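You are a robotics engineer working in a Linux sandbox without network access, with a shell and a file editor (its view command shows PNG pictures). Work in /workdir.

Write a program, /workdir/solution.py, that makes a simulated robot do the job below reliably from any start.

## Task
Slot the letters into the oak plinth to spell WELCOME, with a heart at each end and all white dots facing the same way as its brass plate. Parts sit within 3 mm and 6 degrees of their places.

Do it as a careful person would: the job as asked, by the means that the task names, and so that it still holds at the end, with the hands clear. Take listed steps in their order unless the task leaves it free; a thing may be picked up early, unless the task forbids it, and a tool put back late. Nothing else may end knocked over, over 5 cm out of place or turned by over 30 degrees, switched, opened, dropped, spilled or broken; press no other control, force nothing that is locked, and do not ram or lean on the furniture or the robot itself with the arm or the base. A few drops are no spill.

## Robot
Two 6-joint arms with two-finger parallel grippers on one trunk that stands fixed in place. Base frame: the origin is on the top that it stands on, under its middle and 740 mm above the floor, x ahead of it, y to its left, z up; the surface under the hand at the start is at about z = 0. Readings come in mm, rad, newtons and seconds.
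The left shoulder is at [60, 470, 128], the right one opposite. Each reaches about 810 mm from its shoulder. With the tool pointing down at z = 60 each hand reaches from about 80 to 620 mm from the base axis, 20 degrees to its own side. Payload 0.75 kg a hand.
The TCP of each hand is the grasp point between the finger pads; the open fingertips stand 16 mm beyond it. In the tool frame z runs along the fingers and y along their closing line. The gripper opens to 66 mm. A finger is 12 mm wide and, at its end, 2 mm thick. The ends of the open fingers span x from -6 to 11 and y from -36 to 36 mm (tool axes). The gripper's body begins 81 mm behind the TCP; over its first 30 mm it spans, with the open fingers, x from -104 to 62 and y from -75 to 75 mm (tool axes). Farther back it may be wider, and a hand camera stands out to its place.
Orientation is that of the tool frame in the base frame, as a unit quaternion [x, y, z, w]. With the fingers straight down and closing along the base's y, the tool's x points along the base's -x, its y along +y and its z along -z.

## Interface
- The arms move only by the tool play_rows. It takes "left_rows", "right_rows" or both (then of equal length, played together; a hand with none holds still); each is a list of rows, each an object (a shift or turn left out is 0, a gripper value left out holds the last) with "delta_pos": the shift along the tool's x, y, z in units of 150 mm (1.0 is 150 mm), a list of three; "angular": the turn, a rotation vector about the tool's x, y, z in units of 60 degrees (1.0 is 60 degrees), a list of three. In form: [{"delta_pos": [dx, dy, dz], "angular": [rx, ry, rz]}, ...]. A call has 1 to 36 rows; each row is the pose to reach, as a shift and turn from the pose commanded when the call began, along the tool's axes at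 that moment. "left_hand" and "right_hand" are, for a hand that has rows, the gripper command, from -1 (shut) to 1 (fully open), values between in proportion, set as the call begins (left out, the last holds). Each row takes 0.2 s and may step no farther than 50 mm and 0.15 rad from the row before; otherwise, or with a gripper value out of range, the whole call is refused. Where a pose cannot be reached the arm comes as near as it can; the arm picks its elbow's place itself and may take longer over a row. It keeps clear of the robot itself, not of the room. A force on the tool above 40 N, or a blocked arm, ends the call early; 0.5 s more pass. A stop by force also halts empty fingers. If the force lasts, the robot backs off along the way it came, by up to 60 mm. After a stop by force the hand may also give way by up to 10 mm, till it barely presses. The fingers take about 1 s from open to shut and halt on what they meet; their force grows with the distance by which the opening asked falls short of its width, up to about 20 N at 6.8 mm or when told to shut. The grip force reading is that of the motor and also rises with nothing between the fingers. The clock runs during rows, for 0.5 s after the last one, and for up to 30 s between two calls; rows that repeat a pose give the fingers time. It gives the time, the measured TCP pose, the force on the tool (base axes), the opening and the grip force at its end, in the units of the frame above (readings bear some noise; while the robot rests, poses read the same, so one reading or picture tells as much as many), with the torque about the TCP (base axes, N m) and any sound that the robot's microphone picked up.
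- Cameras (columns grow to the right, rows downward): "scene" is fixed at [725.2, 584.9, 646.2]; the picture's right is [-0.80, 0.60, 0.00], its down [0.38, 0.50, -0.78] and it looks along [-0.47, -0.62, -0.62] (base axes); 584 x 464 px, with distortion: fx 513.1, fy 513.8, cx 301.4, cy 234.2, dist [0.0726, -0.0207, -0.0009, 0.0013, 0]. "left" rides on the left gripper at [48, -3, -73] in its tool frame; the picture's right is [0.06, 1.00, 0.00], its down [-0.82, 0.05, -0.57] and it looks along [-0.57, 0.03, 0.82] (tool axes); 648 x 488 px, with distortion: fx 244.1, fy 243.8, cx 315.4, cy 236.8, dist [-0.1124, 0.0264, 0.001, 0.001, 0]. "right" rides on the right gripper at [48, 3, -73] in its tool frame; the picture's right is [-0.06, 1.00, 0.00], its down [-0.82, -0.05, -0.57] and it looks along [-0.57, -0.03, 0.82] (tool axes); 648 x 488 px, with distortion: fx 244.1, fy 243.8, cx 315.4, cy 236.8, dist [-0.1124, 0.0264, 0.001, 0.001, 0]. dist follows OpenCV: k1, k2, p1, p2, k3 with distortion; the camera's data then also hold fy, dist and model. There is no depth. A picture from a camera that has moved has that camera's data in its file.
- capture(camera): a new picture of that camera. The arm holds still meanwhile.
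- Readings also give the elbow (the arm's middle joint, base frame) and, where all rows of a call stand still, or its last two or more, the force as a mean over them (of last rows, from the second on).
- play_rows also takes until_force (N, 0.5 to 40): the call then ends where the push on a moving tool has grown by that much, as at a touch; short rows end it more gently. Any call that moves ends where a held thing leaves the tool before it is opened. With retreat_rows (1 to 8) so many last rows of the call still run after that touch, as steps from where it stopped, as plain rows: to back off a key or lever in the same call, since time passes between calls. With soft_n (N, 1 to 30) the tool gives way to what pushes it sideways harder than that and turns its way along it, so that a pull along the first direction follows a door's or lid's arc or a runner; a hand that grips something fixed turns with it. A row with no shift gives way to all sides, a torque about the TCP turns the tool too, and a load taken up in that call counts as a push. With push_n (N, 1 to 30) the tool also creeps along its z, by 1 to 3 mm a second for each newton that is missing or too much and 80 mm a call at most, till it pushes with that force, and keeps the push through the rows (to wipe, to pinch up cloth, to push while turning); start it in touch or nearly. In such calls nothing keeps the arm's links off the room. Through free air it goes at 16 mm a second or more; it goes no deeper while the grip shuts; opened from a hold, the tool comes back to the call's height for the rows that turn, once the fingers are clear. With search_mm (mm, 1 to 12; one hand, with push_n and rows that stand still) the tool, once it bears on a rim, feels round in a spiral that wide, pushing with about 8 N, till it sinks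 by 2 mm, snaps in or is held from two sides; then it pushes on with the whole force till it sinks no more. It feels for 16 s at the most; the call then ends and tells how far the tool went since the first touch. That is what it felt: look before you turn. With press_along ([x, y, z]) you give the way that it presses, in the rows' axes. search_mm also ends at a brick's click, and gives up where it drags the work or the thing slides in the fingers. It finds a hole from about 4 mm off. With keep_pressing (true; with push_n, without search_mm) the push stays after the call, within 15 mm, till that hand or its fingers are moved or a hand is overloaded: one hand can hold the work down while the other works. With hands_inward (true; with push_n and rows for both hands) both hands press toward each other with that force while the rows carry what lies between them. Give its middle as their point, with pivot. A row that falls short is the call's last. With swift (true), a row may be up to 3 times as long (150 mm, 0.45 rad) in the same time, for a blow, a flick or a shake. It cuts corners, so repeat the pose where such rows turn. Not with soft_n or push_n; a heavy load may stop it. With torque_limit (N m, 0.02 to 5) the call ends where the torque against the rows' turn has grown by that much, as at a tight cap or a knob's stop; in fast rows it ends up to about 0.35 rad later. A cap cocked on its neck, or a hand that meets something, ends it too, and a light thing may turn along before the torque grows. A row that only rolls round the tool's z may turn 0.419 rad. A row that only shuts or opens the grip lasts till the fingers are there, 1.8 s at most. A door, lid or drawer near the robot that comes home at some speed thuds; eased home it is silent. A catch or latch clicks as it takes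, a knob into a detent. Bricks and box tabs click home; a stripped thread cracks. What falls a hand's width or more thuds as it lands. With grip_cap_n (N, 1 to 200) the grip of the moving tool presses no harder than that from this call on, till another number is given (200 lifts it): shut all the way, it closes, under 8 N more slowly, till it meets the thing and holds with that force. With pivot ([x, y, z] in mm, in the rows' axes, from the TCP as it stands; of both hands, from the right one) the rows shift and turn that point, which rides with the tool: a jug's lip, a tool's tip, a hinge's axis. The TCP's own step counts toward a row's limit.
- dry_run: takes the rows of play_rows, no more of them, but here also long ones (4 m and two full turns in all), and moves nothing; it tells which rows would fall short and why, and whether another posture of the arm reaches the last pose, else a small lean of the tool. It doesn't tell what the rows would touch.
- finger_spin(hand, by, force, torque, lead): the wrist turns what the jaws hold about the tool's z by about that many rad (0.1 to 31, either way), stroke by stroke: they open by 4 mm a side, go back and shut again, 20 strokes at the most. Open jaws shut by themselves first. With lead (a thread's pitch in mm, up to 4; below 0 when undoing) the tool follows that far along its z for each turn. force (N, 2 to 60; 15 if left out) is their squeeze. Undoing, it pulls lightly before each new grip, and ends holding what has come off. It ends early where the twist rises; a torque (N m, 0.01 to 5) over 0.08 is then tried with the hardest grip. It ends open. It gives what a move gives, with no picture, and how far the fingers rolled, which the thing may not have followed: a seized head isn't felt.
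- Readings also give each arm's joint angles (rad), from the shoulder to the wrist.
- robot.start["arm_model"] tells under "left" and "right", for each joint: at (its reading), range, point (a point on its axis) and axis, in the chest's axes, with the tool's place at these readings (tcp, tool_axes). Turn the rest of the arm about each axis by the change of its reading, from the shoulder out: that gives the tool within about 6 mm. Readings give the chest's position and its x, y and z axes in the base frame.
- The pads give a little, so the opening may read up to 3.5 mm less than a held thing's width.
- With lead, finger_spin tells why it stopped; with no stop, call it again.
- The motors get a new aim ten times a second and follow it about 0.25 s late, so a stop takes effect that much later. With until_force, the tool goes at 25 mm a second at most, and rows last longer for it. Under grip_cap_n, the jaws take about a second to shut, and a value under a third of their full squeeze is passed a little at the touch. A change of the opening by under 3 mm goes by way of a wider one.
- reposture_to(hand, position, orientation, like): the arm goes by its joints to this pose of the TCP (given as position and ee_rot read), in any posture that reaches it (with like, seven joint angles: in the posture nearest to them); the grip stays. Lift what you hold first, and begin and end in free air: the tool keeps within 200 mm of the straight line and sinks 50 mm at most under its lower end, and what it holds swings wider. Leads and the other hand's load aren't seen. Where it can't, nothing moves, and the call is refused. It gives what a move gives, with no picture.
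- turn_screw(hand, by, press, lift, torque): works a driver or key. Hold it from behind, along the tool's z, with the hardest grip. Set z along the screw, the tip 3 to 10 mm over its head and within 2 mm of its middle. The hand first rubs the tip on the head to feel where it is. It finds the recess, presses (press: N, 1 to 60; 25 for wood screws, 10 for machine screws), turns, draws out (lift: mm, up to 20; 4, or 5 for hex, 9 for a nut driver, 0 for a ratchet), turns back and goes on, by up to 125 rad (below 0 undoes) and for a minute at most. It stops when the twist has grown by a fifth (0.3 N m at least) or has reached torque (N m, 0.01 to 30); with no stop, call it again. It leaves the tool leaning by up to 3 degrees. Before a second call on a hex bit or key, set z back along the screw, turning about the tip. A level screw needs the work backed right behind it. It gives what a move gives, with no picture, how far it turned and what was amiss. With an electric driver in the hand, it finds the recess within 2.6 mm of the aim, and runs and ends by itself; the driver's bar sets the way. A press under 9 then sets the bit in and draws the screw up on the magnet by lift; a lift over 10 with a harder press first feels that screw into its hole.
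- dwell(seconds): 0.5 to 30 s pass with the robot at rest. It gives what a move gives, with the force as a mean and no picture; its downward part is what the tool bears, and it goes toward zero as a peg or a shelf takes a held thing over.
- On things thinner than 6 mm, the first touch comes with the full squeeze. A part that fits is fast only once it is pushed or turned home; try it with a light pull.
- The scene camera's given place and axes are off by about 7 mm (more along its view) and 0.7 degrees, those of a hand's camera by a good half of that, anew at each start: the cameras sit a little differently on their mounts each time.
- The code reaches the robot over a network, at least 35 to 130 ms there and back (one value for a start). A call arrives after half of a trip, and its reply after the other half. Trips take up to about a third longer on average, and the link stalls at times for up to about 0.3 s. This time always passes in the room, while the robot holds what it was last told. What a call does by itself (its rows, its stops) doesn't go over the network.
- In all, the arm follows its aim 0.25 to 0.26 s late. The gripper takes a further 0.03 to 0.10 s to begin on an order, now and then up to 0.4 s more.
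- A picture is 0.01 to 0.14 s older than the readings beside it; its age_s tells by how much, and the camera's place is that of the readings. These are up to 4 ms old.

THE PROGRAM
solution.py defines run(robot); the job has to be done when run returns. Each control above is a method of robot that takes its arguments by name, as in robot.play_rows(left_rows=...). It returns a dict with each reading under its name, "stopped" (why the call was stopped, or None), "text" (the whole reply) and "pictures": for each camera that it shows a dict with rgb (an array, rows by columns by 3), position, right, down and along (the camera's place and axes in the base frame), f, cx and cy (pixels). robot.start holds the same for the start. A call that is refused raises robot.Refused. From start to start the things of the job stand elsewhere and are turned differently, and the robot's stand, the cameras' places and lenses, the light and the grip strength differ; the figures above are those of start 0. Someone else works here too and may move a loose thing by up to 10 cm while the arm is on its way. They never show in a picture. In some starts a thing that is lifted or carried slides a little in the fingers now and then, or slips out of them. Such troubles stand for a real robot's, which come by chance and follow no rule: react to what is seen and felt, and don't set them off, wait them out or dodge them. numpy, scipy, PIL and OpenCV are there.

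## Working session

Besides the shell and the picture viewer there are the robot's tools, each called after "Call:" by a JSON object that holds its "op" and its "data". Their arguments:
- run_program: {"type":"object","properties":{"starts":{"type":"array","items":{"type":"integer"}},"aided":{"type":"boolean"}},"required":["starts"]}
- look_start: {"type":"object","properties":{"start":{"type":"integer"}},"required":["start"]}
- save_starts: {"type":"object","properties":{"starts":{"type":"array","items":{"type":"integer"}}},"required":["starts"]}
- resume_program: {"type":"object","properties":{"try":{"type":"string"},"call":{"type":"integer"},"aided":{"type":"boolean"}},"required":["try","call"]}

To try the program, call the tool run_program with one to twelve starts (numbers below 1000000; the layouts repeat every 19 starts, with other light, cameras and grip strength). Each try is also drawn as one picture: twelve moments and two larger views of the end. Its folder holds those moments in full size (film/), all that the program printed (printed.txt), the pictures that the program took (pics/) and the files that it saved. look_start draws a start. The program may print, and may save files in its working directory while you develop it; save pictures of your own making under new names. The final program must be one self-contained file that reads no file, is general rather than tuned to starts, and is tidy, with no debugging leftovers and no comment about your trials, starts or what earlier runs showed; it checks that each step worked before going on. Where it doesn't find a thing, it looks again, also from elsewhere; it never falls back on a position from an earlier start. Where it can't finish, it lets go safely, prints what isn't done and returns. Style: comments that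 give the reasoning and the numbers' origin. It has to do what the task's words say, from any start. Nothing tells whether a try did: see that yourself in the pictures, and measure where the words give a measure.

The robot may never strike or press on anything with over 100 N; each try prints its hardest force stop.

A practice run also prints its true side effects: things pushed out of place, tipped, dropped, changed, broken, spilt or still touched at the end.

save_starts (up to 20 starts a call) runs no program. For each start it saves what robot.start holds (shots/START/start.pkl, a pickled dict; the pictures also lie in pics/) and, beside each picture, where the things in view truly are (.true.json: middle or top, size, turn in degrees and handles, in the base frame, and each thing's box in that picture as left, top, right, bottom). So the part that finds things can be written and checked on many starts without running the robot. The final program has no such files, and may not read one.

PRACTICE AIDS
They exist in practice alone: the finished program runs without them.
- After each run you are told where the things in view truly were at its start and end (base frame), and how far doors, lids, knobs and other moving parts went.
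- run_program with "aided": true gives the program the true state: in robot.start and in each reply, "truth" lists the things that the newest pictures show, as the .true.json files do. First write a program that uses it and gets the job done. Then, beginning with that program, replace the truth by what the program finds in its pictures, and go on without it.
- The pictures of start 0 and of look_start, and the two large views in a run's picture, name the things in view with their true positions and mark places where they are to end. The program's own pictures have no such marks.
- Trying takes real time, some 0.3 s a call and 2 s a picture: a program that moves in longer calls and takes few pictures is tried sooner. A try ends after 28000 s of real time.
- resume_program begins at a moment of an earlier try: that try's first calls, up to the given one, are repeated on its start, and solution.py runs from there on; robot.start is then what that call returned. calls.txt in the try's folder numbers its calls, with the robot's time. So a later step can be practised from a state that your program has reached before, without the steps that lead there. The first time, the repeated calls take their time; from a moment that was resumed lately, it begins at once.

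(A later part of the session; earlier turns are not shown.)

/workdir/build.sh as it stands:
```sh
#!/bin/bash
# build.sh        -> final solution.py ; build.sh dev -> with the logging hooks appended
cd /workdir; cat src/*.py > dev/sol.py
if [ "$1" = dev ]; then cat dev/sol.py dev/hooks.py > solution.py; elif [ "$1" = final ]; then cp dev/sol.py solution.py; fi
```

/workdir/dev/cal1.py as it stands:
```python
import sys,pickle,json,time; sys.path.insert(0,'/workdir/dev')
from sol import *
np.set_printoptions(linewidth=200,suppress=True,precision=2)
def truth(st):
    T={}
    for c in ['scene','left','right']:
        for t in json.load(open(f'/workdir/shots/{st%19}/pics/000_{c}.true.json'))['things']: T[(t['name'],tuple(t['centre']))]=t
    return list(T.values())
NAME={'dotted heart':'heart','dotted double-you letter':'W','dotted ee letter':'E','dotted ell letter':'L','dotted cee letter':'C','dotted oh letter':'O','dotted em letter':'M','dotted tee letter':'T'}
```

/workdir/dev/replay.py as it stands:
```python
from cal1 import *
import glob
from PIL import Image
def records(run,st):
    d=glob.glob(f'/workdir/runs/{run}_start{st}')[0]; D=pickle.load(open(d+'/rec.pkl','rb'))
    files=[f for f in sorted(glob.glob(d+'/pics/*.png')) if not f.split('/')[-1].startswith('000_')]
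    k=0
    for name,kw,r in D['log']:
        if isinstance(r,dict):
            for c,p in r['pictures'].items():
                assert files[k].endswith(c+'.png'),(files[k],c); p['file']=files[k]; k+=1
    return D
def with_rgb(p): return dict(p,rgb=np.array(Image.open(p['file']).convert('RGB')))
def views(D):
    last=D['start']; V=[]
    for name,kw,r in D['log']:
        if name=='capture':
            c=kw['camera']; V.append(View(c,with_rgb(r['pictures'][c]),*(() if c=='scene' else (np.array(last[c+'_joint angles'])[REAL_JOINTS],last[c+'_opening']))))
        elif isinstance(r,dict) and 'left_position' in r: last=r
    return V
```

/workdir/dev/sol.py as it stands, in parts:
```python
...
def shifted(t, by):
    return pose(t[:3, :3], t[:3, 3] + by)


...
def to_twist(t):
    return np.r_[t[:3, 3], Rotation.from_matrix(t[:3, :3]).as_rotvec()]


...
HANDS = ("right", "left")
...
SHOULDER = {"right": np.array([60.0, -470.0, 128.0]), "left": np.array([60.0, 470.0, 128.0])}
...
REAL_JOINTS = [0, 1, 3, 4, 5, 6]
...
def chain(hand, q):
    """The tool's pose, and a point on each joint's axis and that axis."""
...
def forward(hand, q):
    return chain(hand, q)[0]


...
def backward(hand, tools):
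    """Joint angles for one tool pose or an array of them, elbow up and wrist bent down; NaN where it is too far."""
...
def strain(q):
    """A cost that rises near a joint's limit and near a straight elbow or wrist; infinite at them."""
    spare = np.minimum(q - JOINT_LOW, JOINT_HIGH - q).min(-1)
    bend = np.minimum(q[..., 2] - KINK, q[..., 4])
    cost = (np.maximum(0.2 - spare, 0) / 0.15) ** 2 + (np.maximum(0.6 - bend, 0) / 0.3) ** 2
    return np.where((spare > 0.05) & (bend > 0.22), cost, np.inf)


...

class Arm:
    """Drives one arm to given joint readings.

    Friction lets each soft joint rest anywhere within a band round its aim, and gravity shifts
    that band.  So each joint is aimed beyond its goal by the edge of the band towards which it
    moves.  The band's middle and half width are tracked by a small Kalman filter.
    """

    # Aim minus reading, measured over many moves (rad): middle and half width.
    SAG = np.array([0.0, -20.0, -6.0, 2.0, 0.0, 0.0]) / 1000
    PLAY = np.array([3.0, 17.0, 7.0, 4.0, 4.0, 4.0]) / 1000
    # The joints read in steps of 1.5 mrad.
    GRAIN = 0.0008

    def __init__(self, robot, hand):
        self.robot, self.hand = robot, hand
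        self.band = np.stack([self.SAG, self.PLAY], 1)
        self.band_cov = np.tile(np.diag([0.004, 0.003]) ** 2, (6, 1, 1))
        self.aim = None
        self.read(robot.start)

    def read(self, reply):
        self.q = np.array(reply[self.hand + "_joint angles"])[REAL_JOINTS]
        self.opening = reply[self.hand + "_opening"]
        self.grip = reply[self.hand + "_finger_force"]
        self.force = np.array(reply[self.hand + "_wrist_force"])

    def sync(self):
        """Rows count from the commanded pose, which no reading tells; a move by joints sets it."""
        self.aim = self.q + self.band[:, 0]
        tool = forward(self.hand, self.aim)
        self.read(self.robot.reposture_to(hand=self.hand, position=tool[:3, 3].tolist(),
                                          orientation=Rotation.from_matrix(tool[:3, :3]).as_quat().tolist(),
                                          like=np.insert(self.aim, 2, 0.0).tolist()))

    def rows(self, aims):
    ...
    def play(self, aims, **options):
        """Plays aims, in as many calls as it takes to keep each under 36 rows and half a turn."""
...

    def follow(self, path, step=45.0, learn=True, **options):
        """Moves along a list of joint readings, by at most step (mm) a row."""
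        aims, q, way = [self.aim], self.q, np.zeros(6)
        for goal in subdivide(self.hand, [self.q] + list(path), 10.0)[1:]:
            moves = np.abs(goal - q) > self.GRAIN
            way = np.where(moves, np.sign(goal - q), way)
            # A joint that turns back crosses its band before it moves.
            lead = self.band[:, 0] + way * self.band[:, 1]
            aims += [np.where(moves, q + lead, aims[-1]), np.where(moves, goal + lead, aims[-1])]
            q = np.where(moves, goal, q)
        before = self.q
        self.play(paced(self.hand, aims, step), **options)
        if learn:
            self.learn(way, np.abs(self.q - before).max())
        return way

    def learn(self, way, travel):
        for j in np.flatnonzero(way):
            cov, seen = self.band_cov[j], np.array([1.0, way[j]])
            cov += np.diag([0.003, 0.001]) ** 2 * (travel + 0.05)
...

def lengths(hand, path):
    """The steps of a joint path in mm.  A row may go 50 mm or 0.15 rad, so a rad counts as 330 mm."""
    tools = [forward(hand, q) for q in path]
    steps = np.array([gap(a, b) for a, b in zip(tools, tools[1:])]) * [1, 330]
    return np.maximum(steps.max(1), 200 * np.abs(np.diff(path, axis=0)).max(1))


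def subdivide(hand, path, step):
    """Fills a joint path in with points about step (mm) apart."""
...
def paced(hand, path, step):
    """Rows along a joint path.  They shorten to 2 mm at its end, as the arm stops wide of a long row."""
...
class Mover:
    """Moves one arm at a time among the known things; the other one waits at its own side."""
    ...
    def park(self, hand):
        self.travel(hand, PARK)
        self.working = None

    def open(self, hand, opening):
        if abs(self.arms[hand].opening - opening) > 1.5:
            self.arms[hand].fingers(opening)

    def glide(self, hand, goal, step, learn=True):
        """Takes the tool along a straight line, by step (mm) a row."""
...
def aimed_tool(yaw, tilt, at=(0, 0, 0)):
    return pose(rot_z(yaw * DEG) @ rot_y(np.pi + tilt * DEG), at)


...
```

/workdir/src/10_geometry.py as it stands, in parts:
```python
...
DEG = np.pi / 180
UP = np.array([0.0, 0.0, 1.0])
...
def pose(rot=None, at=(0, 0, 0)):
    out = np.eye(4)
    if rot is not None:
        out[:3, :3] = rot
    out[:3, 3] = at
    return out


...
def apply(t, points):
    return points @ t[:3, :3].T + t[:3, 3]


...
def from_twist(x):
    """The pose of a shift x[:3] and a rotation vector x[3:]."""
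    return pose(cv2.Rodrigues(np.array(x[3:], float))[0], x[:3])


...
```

View /workdir/runs/011_start13/film.png

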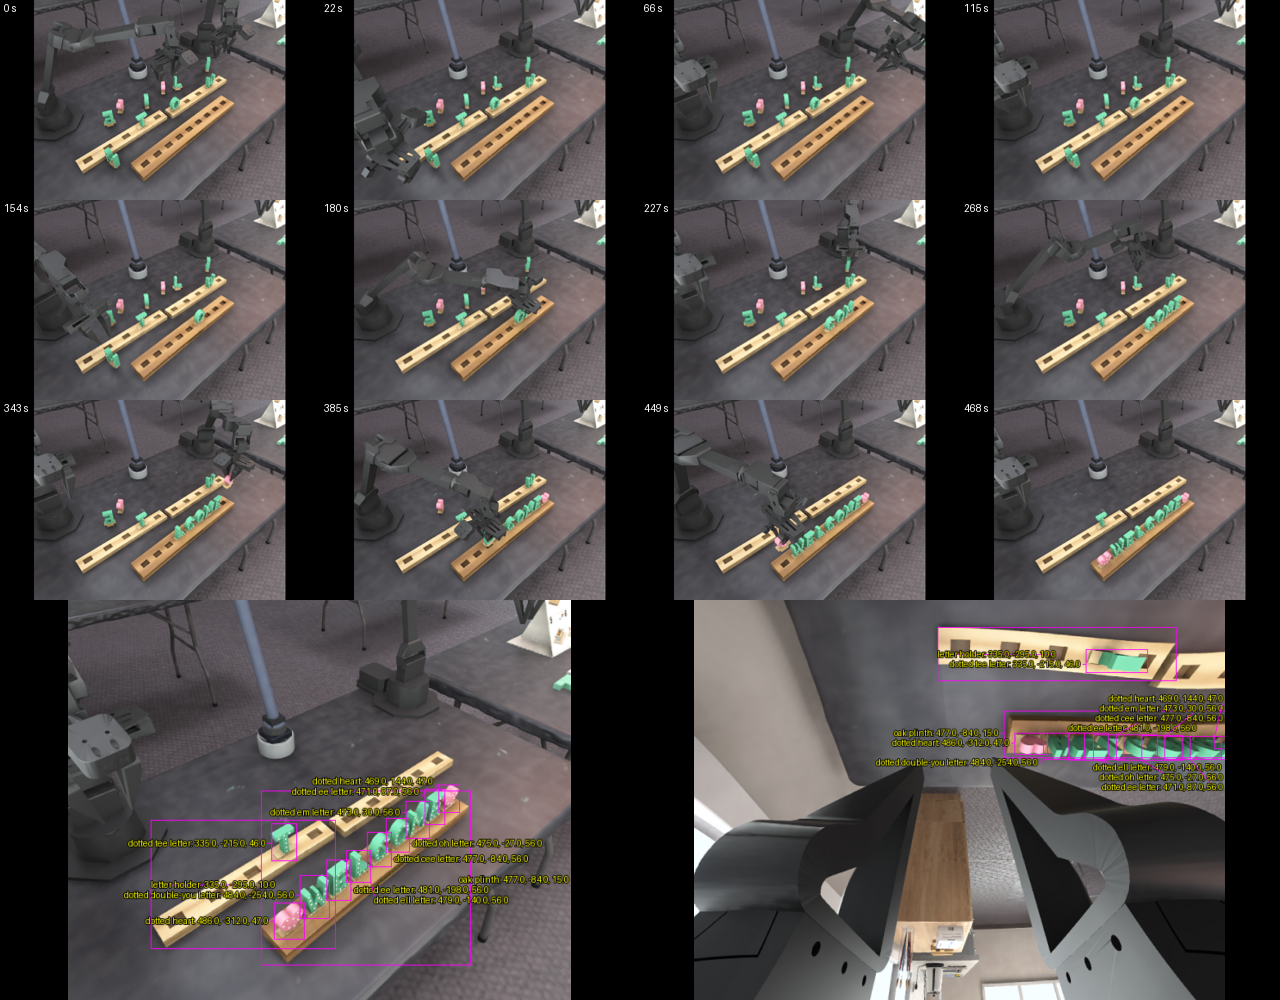

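```bash
cd /workdir && cat runs/011_start0/log.txt | cut -c1-200 | tail -12; cut -c1-190 runs/011_start13/log.txt | head -110
```

```text
[53]     E [458.4 292.1   0.2] yaw 36 up [  0   0 100] inf
[53]     C [ 298.9 -166.5   -0.3] yaw 160 up [ -1   1 100] inf
[53]     T [ 384.5 -214.2    6.1] yaw 90 up [  0   0 100] 0.8
[53]     L [305.  170.7   0.3] yaw -160 up [  0   0 100] inf
[53]     heart [ 208.8 -196.8    0.1] yaw 31 up [  0   0 100] 1.5
[53]     heart [262.9  91.5  -0.1] yaw -152 up [  0   0 100] 1.4
[53] PICK M->6 right A pad [-13.   0.  57.] x [0.9 0.  0.5] lean 30>30 cost 3.3 SEAT
[58]   look right [(71, 71), (83, 83), (0, 0)] slack [-0.1 -0.1 -0.1  0.1 -0.   0. ]
[58]   locate M [-0.2 -0.1  0.2 -0.   0.  -0.3] share 1.00 TRUTH d [-1.   1.2  0.2] dyaw 0.2 tilt 0 (est 0.0)
[61]     glide miss [ 0.2 -1.  -2.1] ang 0.2 z 92.8 F [-0.5 -0.8 -4.7]
[61]   held 17.4 20.4 off plan [ 1.1  0.  -0.3  0.   0.2  0. ]
[61] SETBACK the way down is not clear
[46] SURVEY ['[477.7 -82.4   0. ] yaw 92 up [  0   0 100]', '[ 335.3 -293.7    0. ] yaw 90 up [  0   0 100]', '[345.7 116.5   0. ] yaw 91 up [  0   0 100]']
[46]     E [227.8 317.1   0. ] yaw 134 up [  0   0 100] inf
[46]     W [344.1 196.8   6.4] yaw 91 up [  0   0 100] 0.8
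[46]     E [ 228.2 -306.2    0.1] yaw -113 up [  0   0 100] inf
[46]     M [ 402.7 -389.2    0.5] yaw 12 up [  0   0 100] 1.0
[46]     C [ 241.9 -121.7   -0.4] yaw 152 up [  0   0 100] inf
[46]     O [348.  -43.6   6. ] yaw 91 up [ -1   1 100] 0.4
[46]     L [239.   78.2   0. ] yaw 62 up [  0   0 100] inf
[46]     T [ 335.  -213.7    6.2] yaw 90 up [  0   0 100] 1.0
[46]     heart [ 188.7 -227.4    0.2] yaw 133 up [  0   0 100] 0.8
[46]     heart [213.2   2.4   0.1] yaw -37 up [ -1   0 100] 0.5
[48]   look left [(283, 284), (83, 83), (118, 118)] slack [ 0.1 -0.1 -0.   0.  -0.   0. ]
[48] DOTS O 0.43 1.34
[48] PICK O->5 right A pad [-15.   0.  37.] x [1.  0.  0.3] lean 15>15 cost 1.4 SEAT
[52]   look right [(77, 77), (150, 150), (62, 62)] slack [-0.1 -0.  -0.2  0.   0.  -0. ]
[52]   locate O [-0.1 -0.   0.1  0.  -0.2 -0.3] share 0.98 TRUTH d [ 0.3  1.5 -0.5] dyaw -0.2 tilt 0 (est 0.4)
[54]     glide miss [-2.3 -1.2 -2.2] ang 0.7 z 48.9 F [-4.1 -4.7 -0.3]
[55]     glide miss [ 1.6 -0.5 -1. ] ang 0.4 z 50.2 F [-0.2 -0.8  0.1]
[56]     glide miss [ 0.7 -0.1 -0.9] ang 0.1 z 50.3 F [ 2.5  3.  -0.8]
[58]     glide miss [-1.6 -0.3 -7.2] ang 1.0 z 73.1 F [-0.3 -0.3 -4.5]
[58]   held 17.4 33.6 off plan [-0.5  0.   0.8  0.  -0.1  0. ]
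[61]   look right [(146, 147), (0, 0), (87, 91)] slack [-0.1 -0.3  0.  -0.   0.1  0. ]
[61]   hold [ 1.2  0.4  0.7  0.  -1.6  0.5] 0.83 open 17.4 TRUTH d [-0.8  1.6  0.6] dyaw -0.3 tilt 2 (est 3.0)
[64]   look right [(141, 146), (0, 0), (57, 62)] slack [-0.  -0.2  0.2  0.   0.1  0. ]
[64]   hold [ 0.9  0.2  0.   0.1 -0.9 -0.1] 0.83 open 17.4 TRUTH d [-0.7  1.5  0.9] dyaw 0.2 tilt 2 (est 0.7)
[66]     glide miss [ 0.6 -0.3 -2.8] ang 0.4 z 74.4 F [9.4 8.8 1. ]
[67]     glide miss [ 0.2 -0.6 -1.4] ang 0.4 z 75.8 F [ 1.1  0.7 -2.8]
[68]     glide miss [-0.1 -0.1 -0.8] ang 0.1 z 76.5 F [ 7.5  7.5 -0.9]
[69]     glide miss [-0.8  1.6  6.1] ang 0.4 z 66.9 F [2.5 2.2 2.9]
[72]   look right [(208, 208), (0, 0), (80, 81)] slack [-0.1 -0.2  0.2  0.   0.1  0. ]
[72]   locate O [ 0.2 -0.1  0.2 -0.  -0.3 -0.4] share 1.00 TRUTH d [-0.4  1.5 -0.3] dyaw -0.2 tilt 0 (est 0.3)
[72] PICK M->6 right A pad [-13.   0.  57.] x [-0.9  0.  -0.5] lean 30>30 cost 3.1 SEAT
[74]   look right [(171, 171), (27, 27), (0, 0)] slack [ 0.1 -0.   0.3 -0.  -0.   0.1]
[74]   locate M [-0.5 -0.3  0.3 -0.   0.  -0. ] share 1.00 TRUTH d [-0.8  0.4  0.3] dyaw -0.5 tilt 0 (est 0.0)
[76]     glide miss [ 0.2 -0.3  0.5] ang 0.4 z 67.4 F [0.5 0.2 3.4]
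[78]     glide miss [-0.4  1.6  3.3] ang 0.8 z 99.8 F [ 0.1  1.4 -5.3]
[78]   held 17.1 33.0 off plan [ 0.7  0.  -0.   0.  -0.3  0. ]
[81]   look right [(60, 60), (0, 0), (92, 92)] slack [ 0.  -0.1  0.3 -0.1 -0.  -0.1]
[81]   hold [-0.4  0.7 -0.1  0.5  0.1  0.2] 0.78 open 17.1 TRUTH d [-0.4  0.2  1.2] dyaw -0.5 tilt 2 (est 2.6)
[84]   look right [(33, 33), (0, 0), (70, 70)] slack [-0.2  0.1  0.4 -0.1 -0.1 -0. ]
[84]   hold [ 0.9  0.  -0.1  0.  -0.3  0.2] 0.48 open 17.1 TRUTH d [0.  1.5 1.4] dyaw 0.2 tilt 1 (est 0.4)
[86]     glide miss [-0.8  0.5 -6.8] ang 0.5 z 92.1 F [11.2 11.   1.6]
[87]     glide miss [-0.7 -0.1 -4.4] ang 0.5 z 94.5 F [-1.7 -0.4 -4.5]
[88]     glide miss [-1.2 -0.  -2.5] ang 0.5 z 96.4 F [ 5.9  5.7 -1.5]
[89]     glide miss [-1.3  0.3 -1.3] ang 0.3 z 97.7 F [10.6  9.   0.4]
[90]     glide miss [ 0.4 -1.4 -0.8] ang 0.2 z 98.2 F [-1.3 -1.   1.2]
[91]     glide miss [ 0.9  0.5 11.5] ang 1.0 z 94.0 F [ 4.1  0.  14.8]
[94]   look right [(70, 70), (0, 0), (78, 78)] slack [-0.1  0.   0.3 -0.1 -0.  -0.1]
[94]   locate M [ 1.1  0.4  0.3 -0.2 -0.3  0.3] share 0.76 TRUTH d [-0.2  2.3 -0.2] dyaw -0.5 tilt 0 (est 0.3)
[94] PICK C->4 right A pad [-17.   0.  43.] x [1. 0. 0.] lean 0>0 cost 1.0 SEAT
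[96]   look right [(121, 121), (33, 33), (88, 88)] slack [ 0.3  0.1  0.2  0.  -0.   0. ]
[96]   locate C [ 0.4 -0.6  0.2 -0.   0.1 -0.5] share 0.95 TRUTH d [ 0.5  2.  -0.8] dyaw -0.5 tilt 0 (est 0.3)
[98]     glide miss [-1.   0.3 -0.2] ang 0.5 z 51.7 F [0.1 2.  3.1]
[100]     glide miss [-0.6 -1.2 -0.8] ang 0.0 z 79.5 F [-0.3 -0.4 -4.4]
[100]   held 17.1 33.2 off plan [1.8 0.  1.5 0.  0.6 0. ]
[103]   look right [(76, 76), (45, 45), (44, 44)] slack [ 0.1 -0.1 -0.1 -0.  -0.   0. ]
[103]   hold [ 1.6 -0.2  0.3 -0.1 -1.9 -0.4] 0.74 open 17.1 TRUTH d [0.1 1.8 1.3] dyaw -0.1 tilt 1 (est 2.5)
[106]   look right [(92, 92), (36, 36), (27, 34)] slack [ 0.2 -0.  -0.1  0.  -0.   0. ]
[106]   hold [ 0.1  0.  -0.   0.  -0.1 -0. ] 0.83 open 17.1 TRUTH d [-0.   1.9  1.3] dyaw 0.2 tilt 2 (est 0.7)
[108]     glide miss [-1.6  0.9 -1.8] ang 0.4 z 82.1 F [8.7 9.2 0.4]
[109]     glide miss [ 0.4  0.5 -0.4] ang 0.5 z 83.5 F [ 5.2  5.  -1. ]
[110]     glide miss [-0.1  0.7  2. ] ang 0.6 z 69.4 F [3.1 4.5 2.7]
[113]   look right [(145, 145), (43, 43), (40, 41)] slack [-0.1 -0.2 -0.2 -0.  -0.   0. ]
[113]   locate C [ 0.2 -0.1  0.2 -0.1  0.2 -0.2] share 0.97 TRUTH d [-0.5  1.8 -0.4] dyaw -0.1 tilt 0 (est 0.2)
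[113] PICK E->7 left A pad [-11.   0.  43.] x [ 1.   0.  -0.3] lean 15>15 cost 1.2 SEAT
[117]   look left [(50, 50), (0, 0), (41, 41)] slack [ 0.2 -0.1  0.   0.1  0.   0. ]
[117]   locate E [ 0.7 -0.   0.1  0.1 -0.1 -0.1] share 0.89 TRUTH d [ 0.3  1.7 -0.3] dyaw -0.2 tilt 0 (est 0.0)
[119]     glide miss [ 0.3  1.7 -0.6] ang 0.7 z 51.9 F [-0.3  0.2  0.4]
[120]     glide miss [-1.3  0.3 -0.5] ang 0.2 z 52.0 F [ 3.3 -3.7 -1.4]
[122]     glide miss [ 0.8 -1.7  0.6] ang 0.3 z 83.2 F [ 0.8 -0.1 -4.5]
[122]   held 17.1 32.9 off plan [ 0.5  0.  -0.2  0.  -0.   0. ]
[125]   look left [(75, 75), (0, 0), (89, 90)] slack [-0.2 -0.1  0.2 -0.  -0.   0. ]
[125]   hold [-2.1  0.1 -2.8  0.   3.6 -0.1] 0.86 open 17.1 TRUTH d [0.5 1.1 1. ] dyaw -0.1 tilt 3 (est 3.0)
[128]   look left [(86, 90), (0, 0), (51, 51)] slack [ 0.  -0.2 -0.1 -0.   0.   0. ]
[128]   hold [-0.2 -0.  -0.5 -0.   0.2  0.1] 0.74 open 17.1 TRUTH d [ 0.   1.5 -0.1] dyaw 0.1 tilt 1 (est 1.1)
[130]     glide miss [  0.3   1.4 -10.7] ang 1.0 z 77.4 F [ 9.6 -7.6  0. ]
[131]     glide miss [ 0.3  0.4 -5.9] ang 0.5 z 82.3 F [ 6.  -4.  -1.8]
[132]     glide miss [-0.2 -0.6 -2.5] ang 0.3 z 85.7 F [-0.6  0.5 -4. ]
[133]     glide miss [-0.6  0.5 -3. ] ang 0.4 z 85.2 F [ 4.7 -4.9 -1.8]
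[134]     glide miss [ 0.5 -0.5  1.5] ang 0.4 z 89.6 F [ 1.1 -0.2 -3.2]
[135]     glide miss [0.6 0.6 6.9] ang 0.8 z 78.6 F [ 1.5 -1.5  1.4]
[138]   look left [(167, 170), (0, 0), (68, 68)] slack [-0.2 -0.5  0.3  0.   0.   0.1]
[138]   locate E [ 0.8 -0.4  0.1 -0.1  0.   0.1] share 0.89 TRUTH d [ 0.4  1.1 -0.4] dyaw 0.2 tilt 0 (est 0.1)
[138] PICK L->3 right A pad [-13.   0.  41.] x [1. 0. 0.] lean 0>0 cost 0.8 SEAT
[142]   look right [(26, 28), (0, 0), (80, 80)] slack [ 0.4 -0.1  0.   0.  -0.  -0. ]
[142]   locate L [ 0.6 -0.3  0.2 -0.  -0.2  0. ] share 1.00 TRUTH d [ 0.4  1.5 -0.3] dyaw -0.2 tilt 0 (est 0.2)
[144]     glide miss [ 0.1 -0.9 -4.9] ang 0.3 z 45.3 F [ 3.1 13.5 -0.7]
[145]     glide miss [ 1.2 -1.2  0.5] ang 0.5 z 50.7 F [ 1.4  2.6 -3. ]
[146]     glide miss [ 1.3 -0.8  1.5] ang 0.2 z 51.7 F [ 3.3 11.1 -0.2]
[147]     glide miss [0.5 0.6 0.6] ang 0.2 z 50.8 F [ 3.5 12.8  0.9]
[149]     glide miss [-0.8 -1.6 -3.3] ang 0.5 z 77.0 F [ 0.2 -0.5 -4.3]
[149]   held 16.8 32.7 off plan [-0.1  0.  -0.2  0.   0.3  0. ]
[154]   look right [(41, 41), (54, 54), (20, 20)] slack [-0.1  0.1 -0.2 -0.  -0.   0. ]
[154]   hold [-0.4 -0.1  0.8  0.  -0.1  0.2] 0.7 open 16.8 TRUTH d [-0.7  1.   1.2] dyaw 0.3 tilt 0 (est 0.7)
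[157]   look right [(53, 53), (46, 46), (0, 6)] slack [ 0.   0.2 -0.2  0.  -0.  -0. ]
[157]   hold [ 0.1 -0.1 -0.1 -0.1 -0.2  0.2] 0.73 open 16.8 TRUTH d [-0.8  1.5  1.5] dyaw 0.1 tilt 0 (est 0.2)
[159]     glide miss [-0.2 -0.1 -1.7] ang 0.1 z 80.8 F [1.4 1.6 2.6]
[160]     glide miss [-0.7 -0.4 -2.9] ang 0.4 z 79.6 F [-7.7 -6.7 -1.6]
[161]     glide miss [-0.6  0.4  0.3] ang 0.2 z 82.9 F [ 6.5  3.7 -0.2]
[162]     glide miss [-0.5  0.5  0.3] ang 0.1 z 82.8 F [9.5 6.7 0. ]
[163]     glide miss [0.3 0.7 1.3] ang 0.0 z 67.3 F [2.3 1.5 1.6]
[166]   look right [(114, 114), (51, 51), (15, 16)] slack [-0.  -0.1 -0.1  0.   0.   0. ]
[166]   locate L [ 0.7  0.4  0.2 -0.1 -0.1 -0.6] share 1.00 TRUTH d [-0.1  1.1 -0.3] dyaw -0.5 tilt 0 (est 0.1)
[169]   look right [(16, 16), (35, 37), (154, 155)] slack [ 0.1  0.1  0.  -0.   0.   0. ]
[169] DOTS heart 0.51 1.4
[169] PICK heart->8 left A pad [-1.  0. 41.] x [1. 0. 0.] lean 0>0 cost 0.7 SEAT
[173]   look left [(0, 0), (0, 0), (89, 89)] slack [-0.2  0.  -0.1  0.   0.  -0.1]
[173]   locate heart [ 0.3 -0.1  0.2  0.1  0.1 -0. ] share 0.94 TRUTH d [0.6 1.  0.5] dyaw 0.2 tilt 0 (est 0.5)
[176]     glide miss [-1.2  1.5 -5.8] ang 0.8 z 73.8 F [-0.4  0.4 -4.1]
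[176]   held 16.8 33.5 off plan [-1.2  0.   0.6  0.   0.1  0. ]
```

```bash
cd /workdir/dev && cat > aims.py <<'E'
from replay import *
def moves(run,st):
    """(call, hand, aims per row, q before, q after, reply)"""
    D=pickle.load(open(f'/workdir/runs/{run}_start{st}/rec.pkl','rb')); cmd={}; q={h:np.array(D['start'][h+'_joint angles'])[REAL_JOINTS] for h in HANDS}; out=[]
    for i,(name,kw,r) in enumerate(D['log']):
        if not isinstance(r,dict): continue
        if name=='reposture_to': cmd[kw['hand']]=pose(Rotation.from_quat(kw['orientation']).as_matrix(),kw['position'])
        if name=='play_rows':
            h='left' if 'left_rows' in kw else 'right'
            T=[cmd[h]]+[cmd[h]@from_twist(np.r_[np.array(w['delta_pos'])*150,np.array(w['angular'])*60*DEG]) for w in kw[h+'_rows']]
            cmd[h]=T[-1]; q1=np.array(r[h+'_joint angles'])[REAL_JOINTS]
            if r['stopped']: cmd[h]=forward(h,q1)
            out.append((i+1,h,backward(h,np.array(T)),q[h],q1,r))
        if 'left_position' in r: q={h:np.array(r[h+'_joint angles'])[REAL_JOINTS] for h in HANDS}
    return out
if __name__=='__main__':
    a,b=int(sys.argv[3]),int(sys.argv[4]); np.set_printoptions(formatter={'int':lambda v:'%4d'%v})
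    for i,h,A,q0,q1,r in moves(sys.argv[1],int(sys.argv[2])):
        if a<=i<=b: print(i,h[0],'%2d'%(len(A)-1),'daim',((A[-1]-A[0])*1000).round().astype(int),'dq',((q1-q0)*1000).round().astype(int),'lag',((A[-1]-q1)*1000).round().astype(int),'R',round(np.linalg.norm((forward(h,q1)[:3,3]-SHOULDER[h])[:2])))
E
python3 aims.py 011 13 50 135
```

```text
50 l 20 daim [-1426 -823  438  687  296 -1403] dq [-1417 -799  418  681  300 -1399] lag [  -6  -31    6    2    0   -8] R 313
51 r 19 daim [ 907  563  -67  156 -579 2497] dq [ 907  558  -62  150 -572 2501] lag [   1   -5  -10    6   -9   -1] R 502
53 r 10 daim [  -4   88  191   31 -257  -62] dq [   0   86  185   35 -267  -57] lag [  -3   -3   -4    2    1   -6] R 498
54 r  2 daim [  -1    2  -17   -8   20   -2] dq [  -1    5   -7    0   17   -7] lag [  -3   -6  -14   -6    4    0] R 497
55 r  4 daim [   0  -23   -2   -4  -12    6] dq [  -2    0   -4   -9   -9    1] lag [  -1  -28  -12   -1    1    5] R 500
56 r  3 daim [   4   -3   10   10    6    4] dq [   0    0    0    6    2    0] lag [   2  -31   -2    2    5    9] R 499
57 r  1 daim [   0    0    0    0    0    0] dq [   0    0    0    1    2    6] lag [   2  -31   -2    1    3    3] R 499
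58 r  7 daim [   0  -38  -55  -16   83   24] dq [   2  -24  -45  -10   85   17] lag [   0  -45  -11   -4    1   10] R 498
59 r  9 daim [   3  -68 -222  -22  295   59] dq [   1  -65 -225  -25  297   63] lag [   2  -48   -9   -1   -1    5] R 499
60 r 11 daim [-165  494 -778   31  286 -143] dq [-162  456 -774   28  283 -138] lag [  -1  -10  -13    1    2    1] R 595
63 r 12 daim [  13    3  281  -22 -234  -28] dq [  10   17  262  -21 -222  -28] lag [   2  -24    6    0  -10    1] R 595
66 r  6 daim [   2  -26    0  -20   -1   12] dq [   2    0    5  -17   -9   11] lag [   2  -50    1   -2   -2    2] R 596
67 r  3 daim [   0   -2  -16    5   11   -7] dq [   0   -2   -1    0    4    0] lag [   2  -50  -13    3    5   -6] R 595
68 r  2 daim [   0    0   -3    1    2   -4] dq [   0   -1    0    3    0   -7] lag [   2  -49  -16    1    7   -3] R 595
69 r 11 daim [   0   37   60    0  -57   -8] dq [   2    0   33    4  -39   -7] lag [   0  -12   11   -3  -11   -3] R 596
70 r  1 daim [   0    0    0    0    0    0] dq [   0    0    0   -7    0    0] lag [   0  -12   11    4  -11   -3] R 596
71 r 12 daim [   0   47 -396  -10  329   55] dq [   0   48 -386   -7  322   45] lag [   0  -13    1    1   -4    7] R 597
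73 r 21 daim [-498 -1265 1879 -195 -1004 -2238] dq [-496 -1256 1878 -192 -997 -2227] lag [  -2  -22    2   -2  -11   -4] R 334
75 r  9 daim [  -1  201  155  -37 -324   42] dq [  -3  178  152  -45 -321   44] lag [   0    0    5    6  -13   -7] R 337
76 r  2 daim [   4    7    2    9   -2  -10] dq [   3    5    5   -6   -7    3] lag [   2    2    2   21   -8  -19] R 336
77 r  1 daim [   0    0    0    0    0    0] dq [   2    0    4   14   -5  -12] lag [   0    2   -2    7   -3   -7] R 335
78 r  8 daim [   0 -111  -62   29  128  -28] dq [   0  -86  -51   39  125  -42] lag [   0  -23  -13   -3   -1    6] R 335
79 r  9 daim [   3 -134 -216   25  347  -30] dq [   2 -132 -215   17  348  -17] lag [   1  -25  -14    5   -2   -7] R 335
80 r 18 daim [ 495 1266 -1704  416  597 -908] dq [ 494 1255 -1717  410  600 -910] lag [   2  -14   -1   11   -5   -4] R 639
83 r 11 daim [   3  -21  277   21 -212  -79] dq [   3   10  274   25 -213  -83] lag [   1  -45    2    7   -4   -1] R 639
86 r  4 daim [   0   -9    7  -14   -3    6] dq [   2   -5   12   -7   -9    3] lag [  -1  -49   -4    1    1    2] R 638
87 r  3 daim [  -1   -5  -10    0    3    0] dq [   0   -2   -5   -4    7    2] lag [  -2  -52   -9    5   -2    0] R 638
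88 r  3 daim [  -1   -3    0    7    0   -3] dq [   0   -2   -2    2    4   -2] lag [  -3  -53   -7   10   -6   -1] R 638
89 r  3 daim [  -1   -2    7    1   -3    0] dq [   0   -5    7    3   -7   -5] lag [  -4  -50   -7    7   -2    4] R 638
90 r  6 daim [  -1   38   -8   -9    2    3] dq [  -4    0   -2    0    3    0] lag [  -1  -12  -13   -1   -3    7] R 638
91 r  6 daim [   5    6   48   16  -47  -24] dq [   0   -8   35   14  -42  -11] lag [   4    2    0    1   -8   -6] R 639
92 r  1 daim [   0    0    0    0    0    0] dq [   0   12    6    0   -3   -8] lag [   4  -10   -6    1   -5    2] R 638
93 r 10 daim [   0    8 -226  -29  194   91] dq [   2   10 -224  -29  192   87] lag [   2  -12   -8    0   -3    6] R 640
95 r 23 daim [ 299 -757 1109 -400  -27 2414] dq [ 299 -736 1101 -398  -30 2414] lag [   2  -34    1   -2    0    6] R 397
97 r 10 daim [   3  157  169   -5 -275   14] dq [   3  125  166   -7 -267   22] lag [   1   -1    4    0   -7   -2] R 395
98 r  3 daim [  -5    4    3   10   -6  -10] dq [   0    2    7    5  -12   -1] lag [  -4    0    0    5   -1  -11] R 394
99 r  1 daim [   0    0    0    0    0    0] dq [  -2    2    2    9    0  -18] lag [  -2   -2   -2   -4   -1    7] R 394
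100 r  8 daim [   0  -84  -48    0   90    0] dq [   0  -49  -38    0   87    0] lag [  -2  -37  -13   -4    1    7] R 392
101 r  9 daim [   3  -94 -221    0  315   -7] dq [   0  -98 -217    0  309   -3] lag [   2  -33  -17   -4    7    3] R 393
102 r 15 daim [-330  760 -1140   12  393  719] dq [-328  740 -1153    9  403  717] lag [  -1  -12   -3   -2   -3    5] R 560
105 r 13 daim [  15  -59  326  -34 -257    3] dq [  14  -22  322  -35 -254    3] lag [   1  -49    0   -1   -6    5] R 558
108 r  3 daim [  -5   -8    9    4  -14    1] dq [   0   -4    6    5   -9    4] lag [  -4  -53    4   -2  -11    2] R 559
109 r  3 daim [  -2   -3    2   -2   -3  -13] dq [  -3   -3    1    0   -7  -11] lag [  -3  -53    4   -3   -7    0] R 560
110 r 11 daim [   0   44   48   -1  -50   13] dq [   0   -6   58    2  -59   13] lag [  -3   -3   -6   -6    2    0] R 560
111 r  1 daim [   0    0    0    0    0    0] dq [   0    2    2   -6   -2    0] lag [  -3   -5   -8    0    4    0] R 560
112 r 12 daim [   0   40 -355    0  303   -8] dq [  -2   51 -365    2  310   -9] lag [  -1  -16    3   -2   -4    1] R 561
114 l  1 daim [   0    0    0    0    0    0] dq [   0   -2    0    0   -4    0] lag [  -2  -13   -3    1    0   -4] R 308
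115 r 19 daim [-742 -1104  981   42  -46 -2344] dq [-738 -1095  986   39  -50 -2335] lag [  -5  -25    0    1   -2   -8] R 306
116 l 14 daim [ 714 -335  936   43 -716 -192] dq [ 712 -332  930   44 -710 -193] lag [   0  -17   -1    1   -4   -3] R 236
118 l 10 daim [ -12  204  206   11 -379  -17] dq [ -12  187  204   12 -381  -21] lag [   0    0    2    0   -2    0] R 237
119 l  3 daim [   9    0    2   -7    7    1] dq [   4    2    2   -8    6   -2] lag [   5   -2    1    1   -2    4] R 235
120 l  4 daim [   2  -22    0    7   -6    6] dq [   5   -2    2    8   -2    7] lag [   2  -21   -1    0   -5    2] R 235
121 l  1 daim [   0    0    0    0    0    0] dq [   0   -2    0    0   -2    0] lag [   2  -19   -1    0   -3    2] R 235
122 l  7 daim [   0  -79  -76   -5  141    8] dq [   5  -75  -65   -8  135   16] lag [  -3  -23  -11    3    2   -6] R 237
123 l  9 daim [   7 -121 -237   -7  357   15] dq [   9 -124 -234   -9  354   17] lag [  -5  -20  -15    5    6   -8] R 238
124 l 15 daim [ -38 1292 -1624  171  447 -736] dq [ -40 1280 -1630  171  455 -740] lag [  -3   -8   -9    4   -2   -4] R 568
127 l 13 daim [  22   13  263  -44 -235  -18] dq [  17   35  250  -40 -232  -21] lag [   2  -31    4    0   -6    0] R 568
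130 l  4 daim [   4  -21    7   -2   -9   -1] dq [   0    0    8    0  -10   -5] lag [   6  -51    3   -2   -5    4] R 568
131 l  5 daim [   2   -9  -13   -5    4    6] dq [   5   -9    0  -11   -2    8] lag [   3  -52  -11    4    1    2] R 569
132 l  4 daim [  -5   -6   -1    4    2   -4] dq [   0   -2   -7    6    7    0] lag [  -2  -55   -4    2   -3   -2] R 569
133 l  3 daim [  -1   -4   15    0   -7   -1] dq [  -1   -3    7    0   -2   -3] lag [  -2  -57    4    2   -8    0] R 568
134 l  3 daim [   0   -2  -11    0   -1    4] dq [   0   -7   -1    0   -5    5] lag [  -2  -52   -7    2   -4   -1] R 570
135 l 11 daim [   0   41   51    1  -46  -12] dq [  -2   -5   47    3  -49  -15] lag [   0   -6   -3    0   -1    2] R 569
```

```bash
cd /workdir/dev && cat > band.py <<'E'
from aims import *
import glob
def levers(h,q):
    t,p,a=chain(h,q); c=apply(t,np.array([0,0,-110.]))
    arm=lambda j,x: np.cross(x-p[j],-UP)@a[j]/1000
    return [arm(1,p[2]),arm(1,p[3]),arm(1,c)],[arm(2,p[3]),arm(2,c)],arm(3,c),arm(4,c),arm(5,c)
R=[]
for d in sorted(glob.glob('../runs/01*_start*')):
    run,st=d.split('/')[-1].split('_start')
    try: M=moves(run,int(st))
    except Exception as e: continue
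    for i,h,A,q0,q1,r in M:
        if r['stopped'] or len(A)<6: continue
        for j in range(6):
            dA=np.diff(A[:,j]); w=np.sign(A[-1,j]-A[-4,j])
            k=len(dA)
            while k>0 and dA[k-1]*w>=-1e-4: k-=1
            if (A[-1,j]-A[k,j])*w>(0.1 if j==1 else 0.05): R.append((int(st),h,j,w,(A[-1,j]-q1[j])*1000,levers(h,q1),abs(dA[-1])*1000))
pickle.dump(R,open('/tmp/band.pkl','wb'))
for j in range(6):
    for w in (1,-1):
        S=[r for r in R if r[2]==j and r[3]==w]; y=np.array([r[4] for r in S])
        X=np.array([np.r_[1,([] if j==0 else r[5][j-1])] for r in S]); c=np.linalg.lstsq(X,y,rcond=None)[0]; res=y-X@c
        X2=X[:,[0,-1]]; c2=np.linalg.lstsq(X2,y,rcond=None)[0]
        g={}
        for r,e in zip(S,res): g.setdefault((r[0],r[1]),[]).append(e)
        print(j,w,len(y),'mean %.1f sd %.1f'%(y.mean(),y.std()),'fit',c.round(1),'res %.1f'%res.std(),'| last only',c2.round(1),'res %.1f'%(y-X2@c2).std(),'between starts %.1f'%np.std([np.mean(v) for v in g.values() if len(v)>2]))
E
python3 band.py
```

```text
0 1 130 mean 2.7 sd 3.0 fit [2.7] res 3.0 | last only [1.4 1.4] res 3.0 between starts 1.1
0 -1 142 mean -3.1 sd 2.4 fit [-3.1] res 2.4 | last only [-1.6 -1.6] res 2.4 between starts 1.1
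1 1 125 mean -3.3 sd 4.1 fit [  7.3  -6.   12.4 -36.3] res 3.0 | last only [  8.7 -29.1] res 3.0 between starts 1.2
1 -1 114 mean -25.5 sd 10.4 fit [-22.1 -63.7  19.8 -38.6] res 2.5 | last only [ -4.1 -79.8] res 2.7 between starts 1.5
2 1 143 mean 1.6 sd 3.0 fit [  4.9  15.2 -25.2] res 2.9 | last only [  8.5 -22.7] res 2.9 between starts 1.1
2 -1 152 mean -12.8 sd 4.9 fit [-11.6 -18.6  14.8] res 4.9 | last only [-16.4  12.3] res 4.9 between starts 1.9
3 1 93 mean 7.0 sd 4.2 fit [  4.1 -93.8] res 3.2 | last only [  4.1 -93.8] res 3.2 between starts 1.6
3 -1 103 mean -2.8 sd 3.9 fit [  -2.7 -118.6] res 2.5 | last only [  -2.7 -118.6] res 2.5 between starts 0.8
4 1 136 mean 2.8 sd 3.4 fit [  2.6 -67.8] res 3.2 | last only [  2.6 -67.8] res 3.2 between starts 1.5
4 -1 165 mean -4.0 sd 3.9 fit [  -3.4 -104.4] res 3.3 | last only [  -3.4 -104.4] res 3.3 between starts 1.2
5 1 101 mean 4.4 sd 3.4 fit [4.4 0. ] res 3.4 | last only [4.4 0. ] res 3.4 between starts 1.6
5 -1 179 mean -3.0 sd 4.2 fit [-3.  0.] res 4.2 | last only [-3.  0.] res 4.2 between starts 1.4
```

```bash
cd /workdir && python3 - <<'E'
s=open('src/25_arm.py').read()
i=s.index('class Arm:'); j=s.index('    def read(')
s=s[:i]+'''class Arm:
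    """Drives one arm to given joint readings.

    Friction lets each soft joint rest anywhere within a band round its aim, and the arm's weight
    shifts and widens that band.  So each joint is aimed beyond its goal by the edge of the band
    towards which it moves.
    """

    # Aim minus reading of a rising and of a falling joint (mrad), fitted to some hundred moves:
    # a fixed part, and a part for each metre of the gripper's lever about the joint.
    EDGE = np.array([[3, 8.7, 8.5, 3.5, 3, 4], [-3, -4, -12.8, -3.5, -3, -3.5]]) / 1000
    EDGE_BY_LEVER = np.array([[0, -29, -23, -105, -85, 0], [0, -80, 0, -105, -85, 0]]) / 1000
    # The joints read in steps of 1.5 mrad.
    GRAIN = 0.0008

    def __init__(self, robot, hand):
        self.robot, self.hand = robot, hand
        # What the last moves have shown the edges to differ by.
        self.drift = np.zeros((2, 6))
        self.aim = None
        self.read(robot.start)

    def edges(self, q):
        tool, points, axes = chain(self.hand, q)
        levers = np.sum(np.cross(apply(tool, -110 * UP) - points, -UP) * axes, 1) / 1000
        return self.EDGE + self.EDGE_BY_LEVER * levers + self.drift

'''+s[j:]
s=s.replace("self.aim = self.q + self.band[:, 0]\n        tool","self.aim = self.q + self.edges(self.q).mean(0)\n        tool")
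i=s.index('    def follow('); j=s.index('def lengths(')
s=s[:i]+'''    def follow(self, path, step=45.0, learn=True, **options):
        """Moves along a list of joint readings, by at most step (mm) a row."""
        self.drift *= np.exp(-np.abs(path[-1] - self.q).max() / 0.5)
        aims, q, joints = [self.aim], self.q, np.arange(6)
        falls, moved = np.zeros(6, int), np.zeros(6, bool)
        for goal in subdivide(self.hand, [self.q] + list(path), 10.0)[1:]:
            moves = np.abs(goal - q) > self.GRAIN
            falls, moved = np.where(moves, goal < q, falls), moved | moves
            # A joint that turns back crosses its band before it moves.
            lead = self.edges(goal)[falls, joints]
            aims += [np.where(moves, q + lead, aims[-1]), np.where(moves, goal + lead, aims[-1])]
            q = np.where(moves, goal, q)
        self.play(paced(self.hand, aims, step) + aims[-1:] * STILL, **options)
        if learn:
            self.drift[falls, joints] += moved * 0.6 * (q - self.q).clip(-0.01, 0.01)


STILL = 0
'''+s[j:]
open('src/25_arm.py','w').write(s)
E
cat > dev/x2.py <<'E'

def run(robot):
    global STILL
    import pickle
    w = Mover(robot); L = []
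    for a in w.arms.values(): a.sync()
    w.park('left'); h='right'; a=w.arms[h]
    rng=np.random.default_rng(int(robot.start['right_position'][0]*10))
    for n in range(18):
        STILL = (0,1,3)[n%3]
        x,y,tilt=[(400,-300,0),(420,-100,15),(250,-200,0),(470,-20,35),(500,-330,0),(300,-30,0)][n//3]
        t=aimed_tool(90+rng.uniform(-20,20),tilt,(x+rng.uniform(-20,20),y+rng.uniform(-20,20),130))
        if not strain(backward(h,shifted(t,UP*60)))<np.inf: t=aimed_tool(90,-tilt,(x,y,130))
        if not strain(backward(h,shifted(t,UP*60)))<np.inf: t=aimed_tool(-90,-tilt,(x,y,130))
        a.follow([backward(h,shifted(t,UP*60))])
        def rec(tag,goal): L.append((STILL,tag,to_twist(shifted(w.tool(h),-goal[:3,3])@pose(goal[:3,:3].T)),a.aim-a.q,a.q.copy()))
        w.glide(h,t,20.); rec('down',t)
        w.glide(h,t,6.); rec('fix1',t)
        w.glide(h,t,6.); rec('fix2',t)
        t=shifted(t,-17*UP); w.glide(h,t,4.); rec('in',t)
        a.play([a.aim]); rec('still',t)
    pickle.dump(L,open('L.pkl','wb'))
E
./build.sh; cat dev/sol.py dev/x2.py > solution.py
```

```text
(no output)
```

Call:
{"op": "run_program", "data": {"starts": [0,13,12], "aided": true}}

```text
start 0: the program ran to its end; ended at 234 s after 111 calls; force stops 0; side effects: none; picture: runs/012_start0/film.png
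truly, at the start (base frame, mm): oak plinth middle [509.0, -91.0, 15.0], turned 80.0 degrees; dotted heart middle [209.0, -197.0, 31.0], turned 31.0 degrees; dotted double-you letter middle [225.0, 197.0, 40.0], turned -56.0 degrees; dotted ee letter middle [231.0, -345.0, 40.0], turned 146.0 degrees; dotted ell letter middle [306.0, 171.0, 40.0], turned -160.0 degrees; dotted cee letter middle [299.0, -166.0, 40.0], turned 160.0 degrees; dotted oh letter middle [239.0, -53.0, 40.0], turned -132.0 degrees; dotted em letter middle [516.0, -433.0, 40.0], turned 71.0 degrees; dotted ee letter middle [460.0, 292.0, 40.0], turned 36.0 degrees; dotted heart middle [264.0, 91.0, 31.0], turned -152.0 degrees; dotted tee letter middle [385.0, -215.0, 46.0], turned 90.0 degrees; letter holder middle [385.0, 135.0, 10.0], turned 90.0 degrees; letter holder middle [385.0, -295.0, 10.0], turned 90.0 degrees
truly, at the end (base frame, mm): oak plinth middle [509.0, -91.0, 15.0], turned 80.0 degrees; dotted heart middle [209.0, -197.0, 31.0], turned 31.0 degrees; dotted double-you letter middle [225.0, 197.0, 40.0], turned -56.0 degrees; dotted ee letter middle [231.0, -345.0, 40.0], turned 146.0 degrees; dotted ell letter middle [306.0, 171.0, 40.0], turned -160.0 degrees; dotted cee letter middle [299.0, -166.0, 40.0], turned 160.0 degrees; dotted oh letter middle [239.0, -53.0, 40.0], turned -132.0 degrees; dotted em letter middle [516.0, -433.0, 40.0], turned 71.0 degrees; dotted ee letter middle [460.0, 292.0, 40.0], turned 36.0 degrees; dotted heart middle [264.0, 91.0, 31.0], turned -152.0 degrees; dotted tee letter middle [385.0, -215.0, 46.0], turned 90.0 degrees; letter holder middle [385.0, 135.0, 10.0], turned 90.0 degrees; letter holder middle [385.0, -295.0, 10.0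], turned 90.0 degrees

start 13: the program ran to its end; ended at 224 s after 111 calls; force stops 0; side effects: none; picture: runs/012_start13/film.png
truly, at the start (base frame, mm): oak plinth middle [477.0, -83.0, 15.0], turned 92.0 degrees; dotted heart middle [189.0, -229.0, 31.0], turned 133.0 degrees; dotted double-you letter middle [344.0, 195.0, 46.0], turned 91.0 degrees; dotted ee letter middle [228.0, -307.0, 40.0], turned -112.0 degrees; dotted ell letter middle [239.0, 77.0, 40.0], turned 62.0 degrees; dotted cee letter middle [241.0, -123.0, 40.0], turned 152.0 degrees; dotted oh letter middle [348.0, -45.0, 46.0], turned 91.0 degrees; dotted em letter middle [403.0, -390.0, 40.0], turned 12.0 degrees; dotted ee letter middle [227.0, 316.0, 40.0], turned 134.0 degrees; dotted heart middle [213.0, 1.0, 31.0], turned -37.0 degrees; dotted tee letter middle [335.0, -215.0, 46.0], turned 90.0 degrees; letter holder middle [345.0, 115.0, 10.0], turned 91.0 degrees; letter holder middle [335.0, -295.0, 10.0], turned 90.0 degrees
truly, at the end (base frame, mm): oak plinth middle [477.0, -83.0, 15.0], turned 92.0 degrees; dotted heart middle [189.0, -229.0, 31.0], turned 133.0 degrees; dotted double-you letter middle [344.0, 195.0, 46.0], turned 91.0 degrees; dotted ee letter middle [228.0, -307.0, 40.0], turned -112.0 degrees; dotted ell letter middle [239.0, 77.0, 40.0], turned 62.0 degrees; dotted cee letter middle [241.0, -123.0, 40.0], turned 152.0 degrees; dotted oh letter middle [348.0, -45.0, 46.0], turned 91.0 degrees; dotted em letter middle [403.0, -390.0, 40.0], turned 12.0 degrees; dotted ee letter middle [227.0, 316.0, 40.0], turned 134.0 degrees; dotted heart middle [213.0, 1.0, 31.0], turned -37.0 degrees; letter holder middle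 [345.0, 115.0, 10.0], turned 91.0 degrees; dotted tee letter middle [335.0, -215.0, 46.0], turned 90.0 degrees; letter holder middle [335.0, -295.0, 10.0], turned 90.0 degrees

start 12: the program ran to its end; ended at 221 s after 111 calls; force stops 0; side effects: none; picture: runs/012_start12/film.png
truly, at the start (base frame, mm): oak plinth middle [479.0, -99.0, 15.0], turned 82.0 degrees; dotted heart middle [175.0, -201.0, 31.0], turned 115.0 degrees; dotted double-you letter middle [507.0, 238.0, 40.0], turned -123.0 degrees; dotted ee letter middle [268.0, -308.0, 40.0], turned -23.0 degrees; dotted ell letter middle [229.0, 178.0, 40.0], turned -53.0 degrees; dotted cee letter middle [261.0, -242.0, 40.0], turned -49.0 degrees; dotted oh letter middle [222.0, -72.0, 40.0], turned 168.0 degrees; dotted em letter middle [227.0, -491.0, 40.0], turned -149.0 degrees; dotted ee letter middle [377.0, 376.0, 40.0], turned 86.0 degrees; dotted heart middle [219.0, 81.0, 31.0], turned 3.0 degrees; letter holder middle [335.0, 135.0, 10.0], turned 90.0 degrees; dotted tee letter middle [335.0, -215.0, 46.0], turned 90.0 degrees; letter holder middle [335.0, -295.0, 10.0], turned 90.0 degrees
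truly, at the end (base frame, mm): oak plinth middle [479.0, -99.0, 15.0], turned 82.0 degrees; dotted heart middle [175.0, -201.0, 31.0], turned 115.0 degrees; dotted double-you letter middle [507.0, 238.0, 40.0], turned -123.0 degrees; dotted ee letter middle [268.0, -308.0, 40.0], turned -23.0 degrees; dotted ell letter middle [229.0, 178.0, 40.0], turned -53.0 degrees; dotted cee letter middle [261.0, -242.0, 40.0], turned -49.0 degrees; dotted oh letter middle [222.0, -72.0, 40.0], turned 168.0 degrees; dotted em letter middle [227.0, -491.0, 40.0], turned -149.0 degrees; dotted ee letter middle [377.0, 376.0, 40.0], turned 86.0 degrees; dotted heart middle [219.0, 81.0, 31.0], turned 3.0 degrees; dotted tee letter middle [335.0, -215.0, 46.0], turned 90.0 degrees; letter holder middle [335.0, 135.0, 10.0], turned 90.0 degrees; letter holder middle [335.0, -295.0, 10.0], turned 90.0 degrees
```

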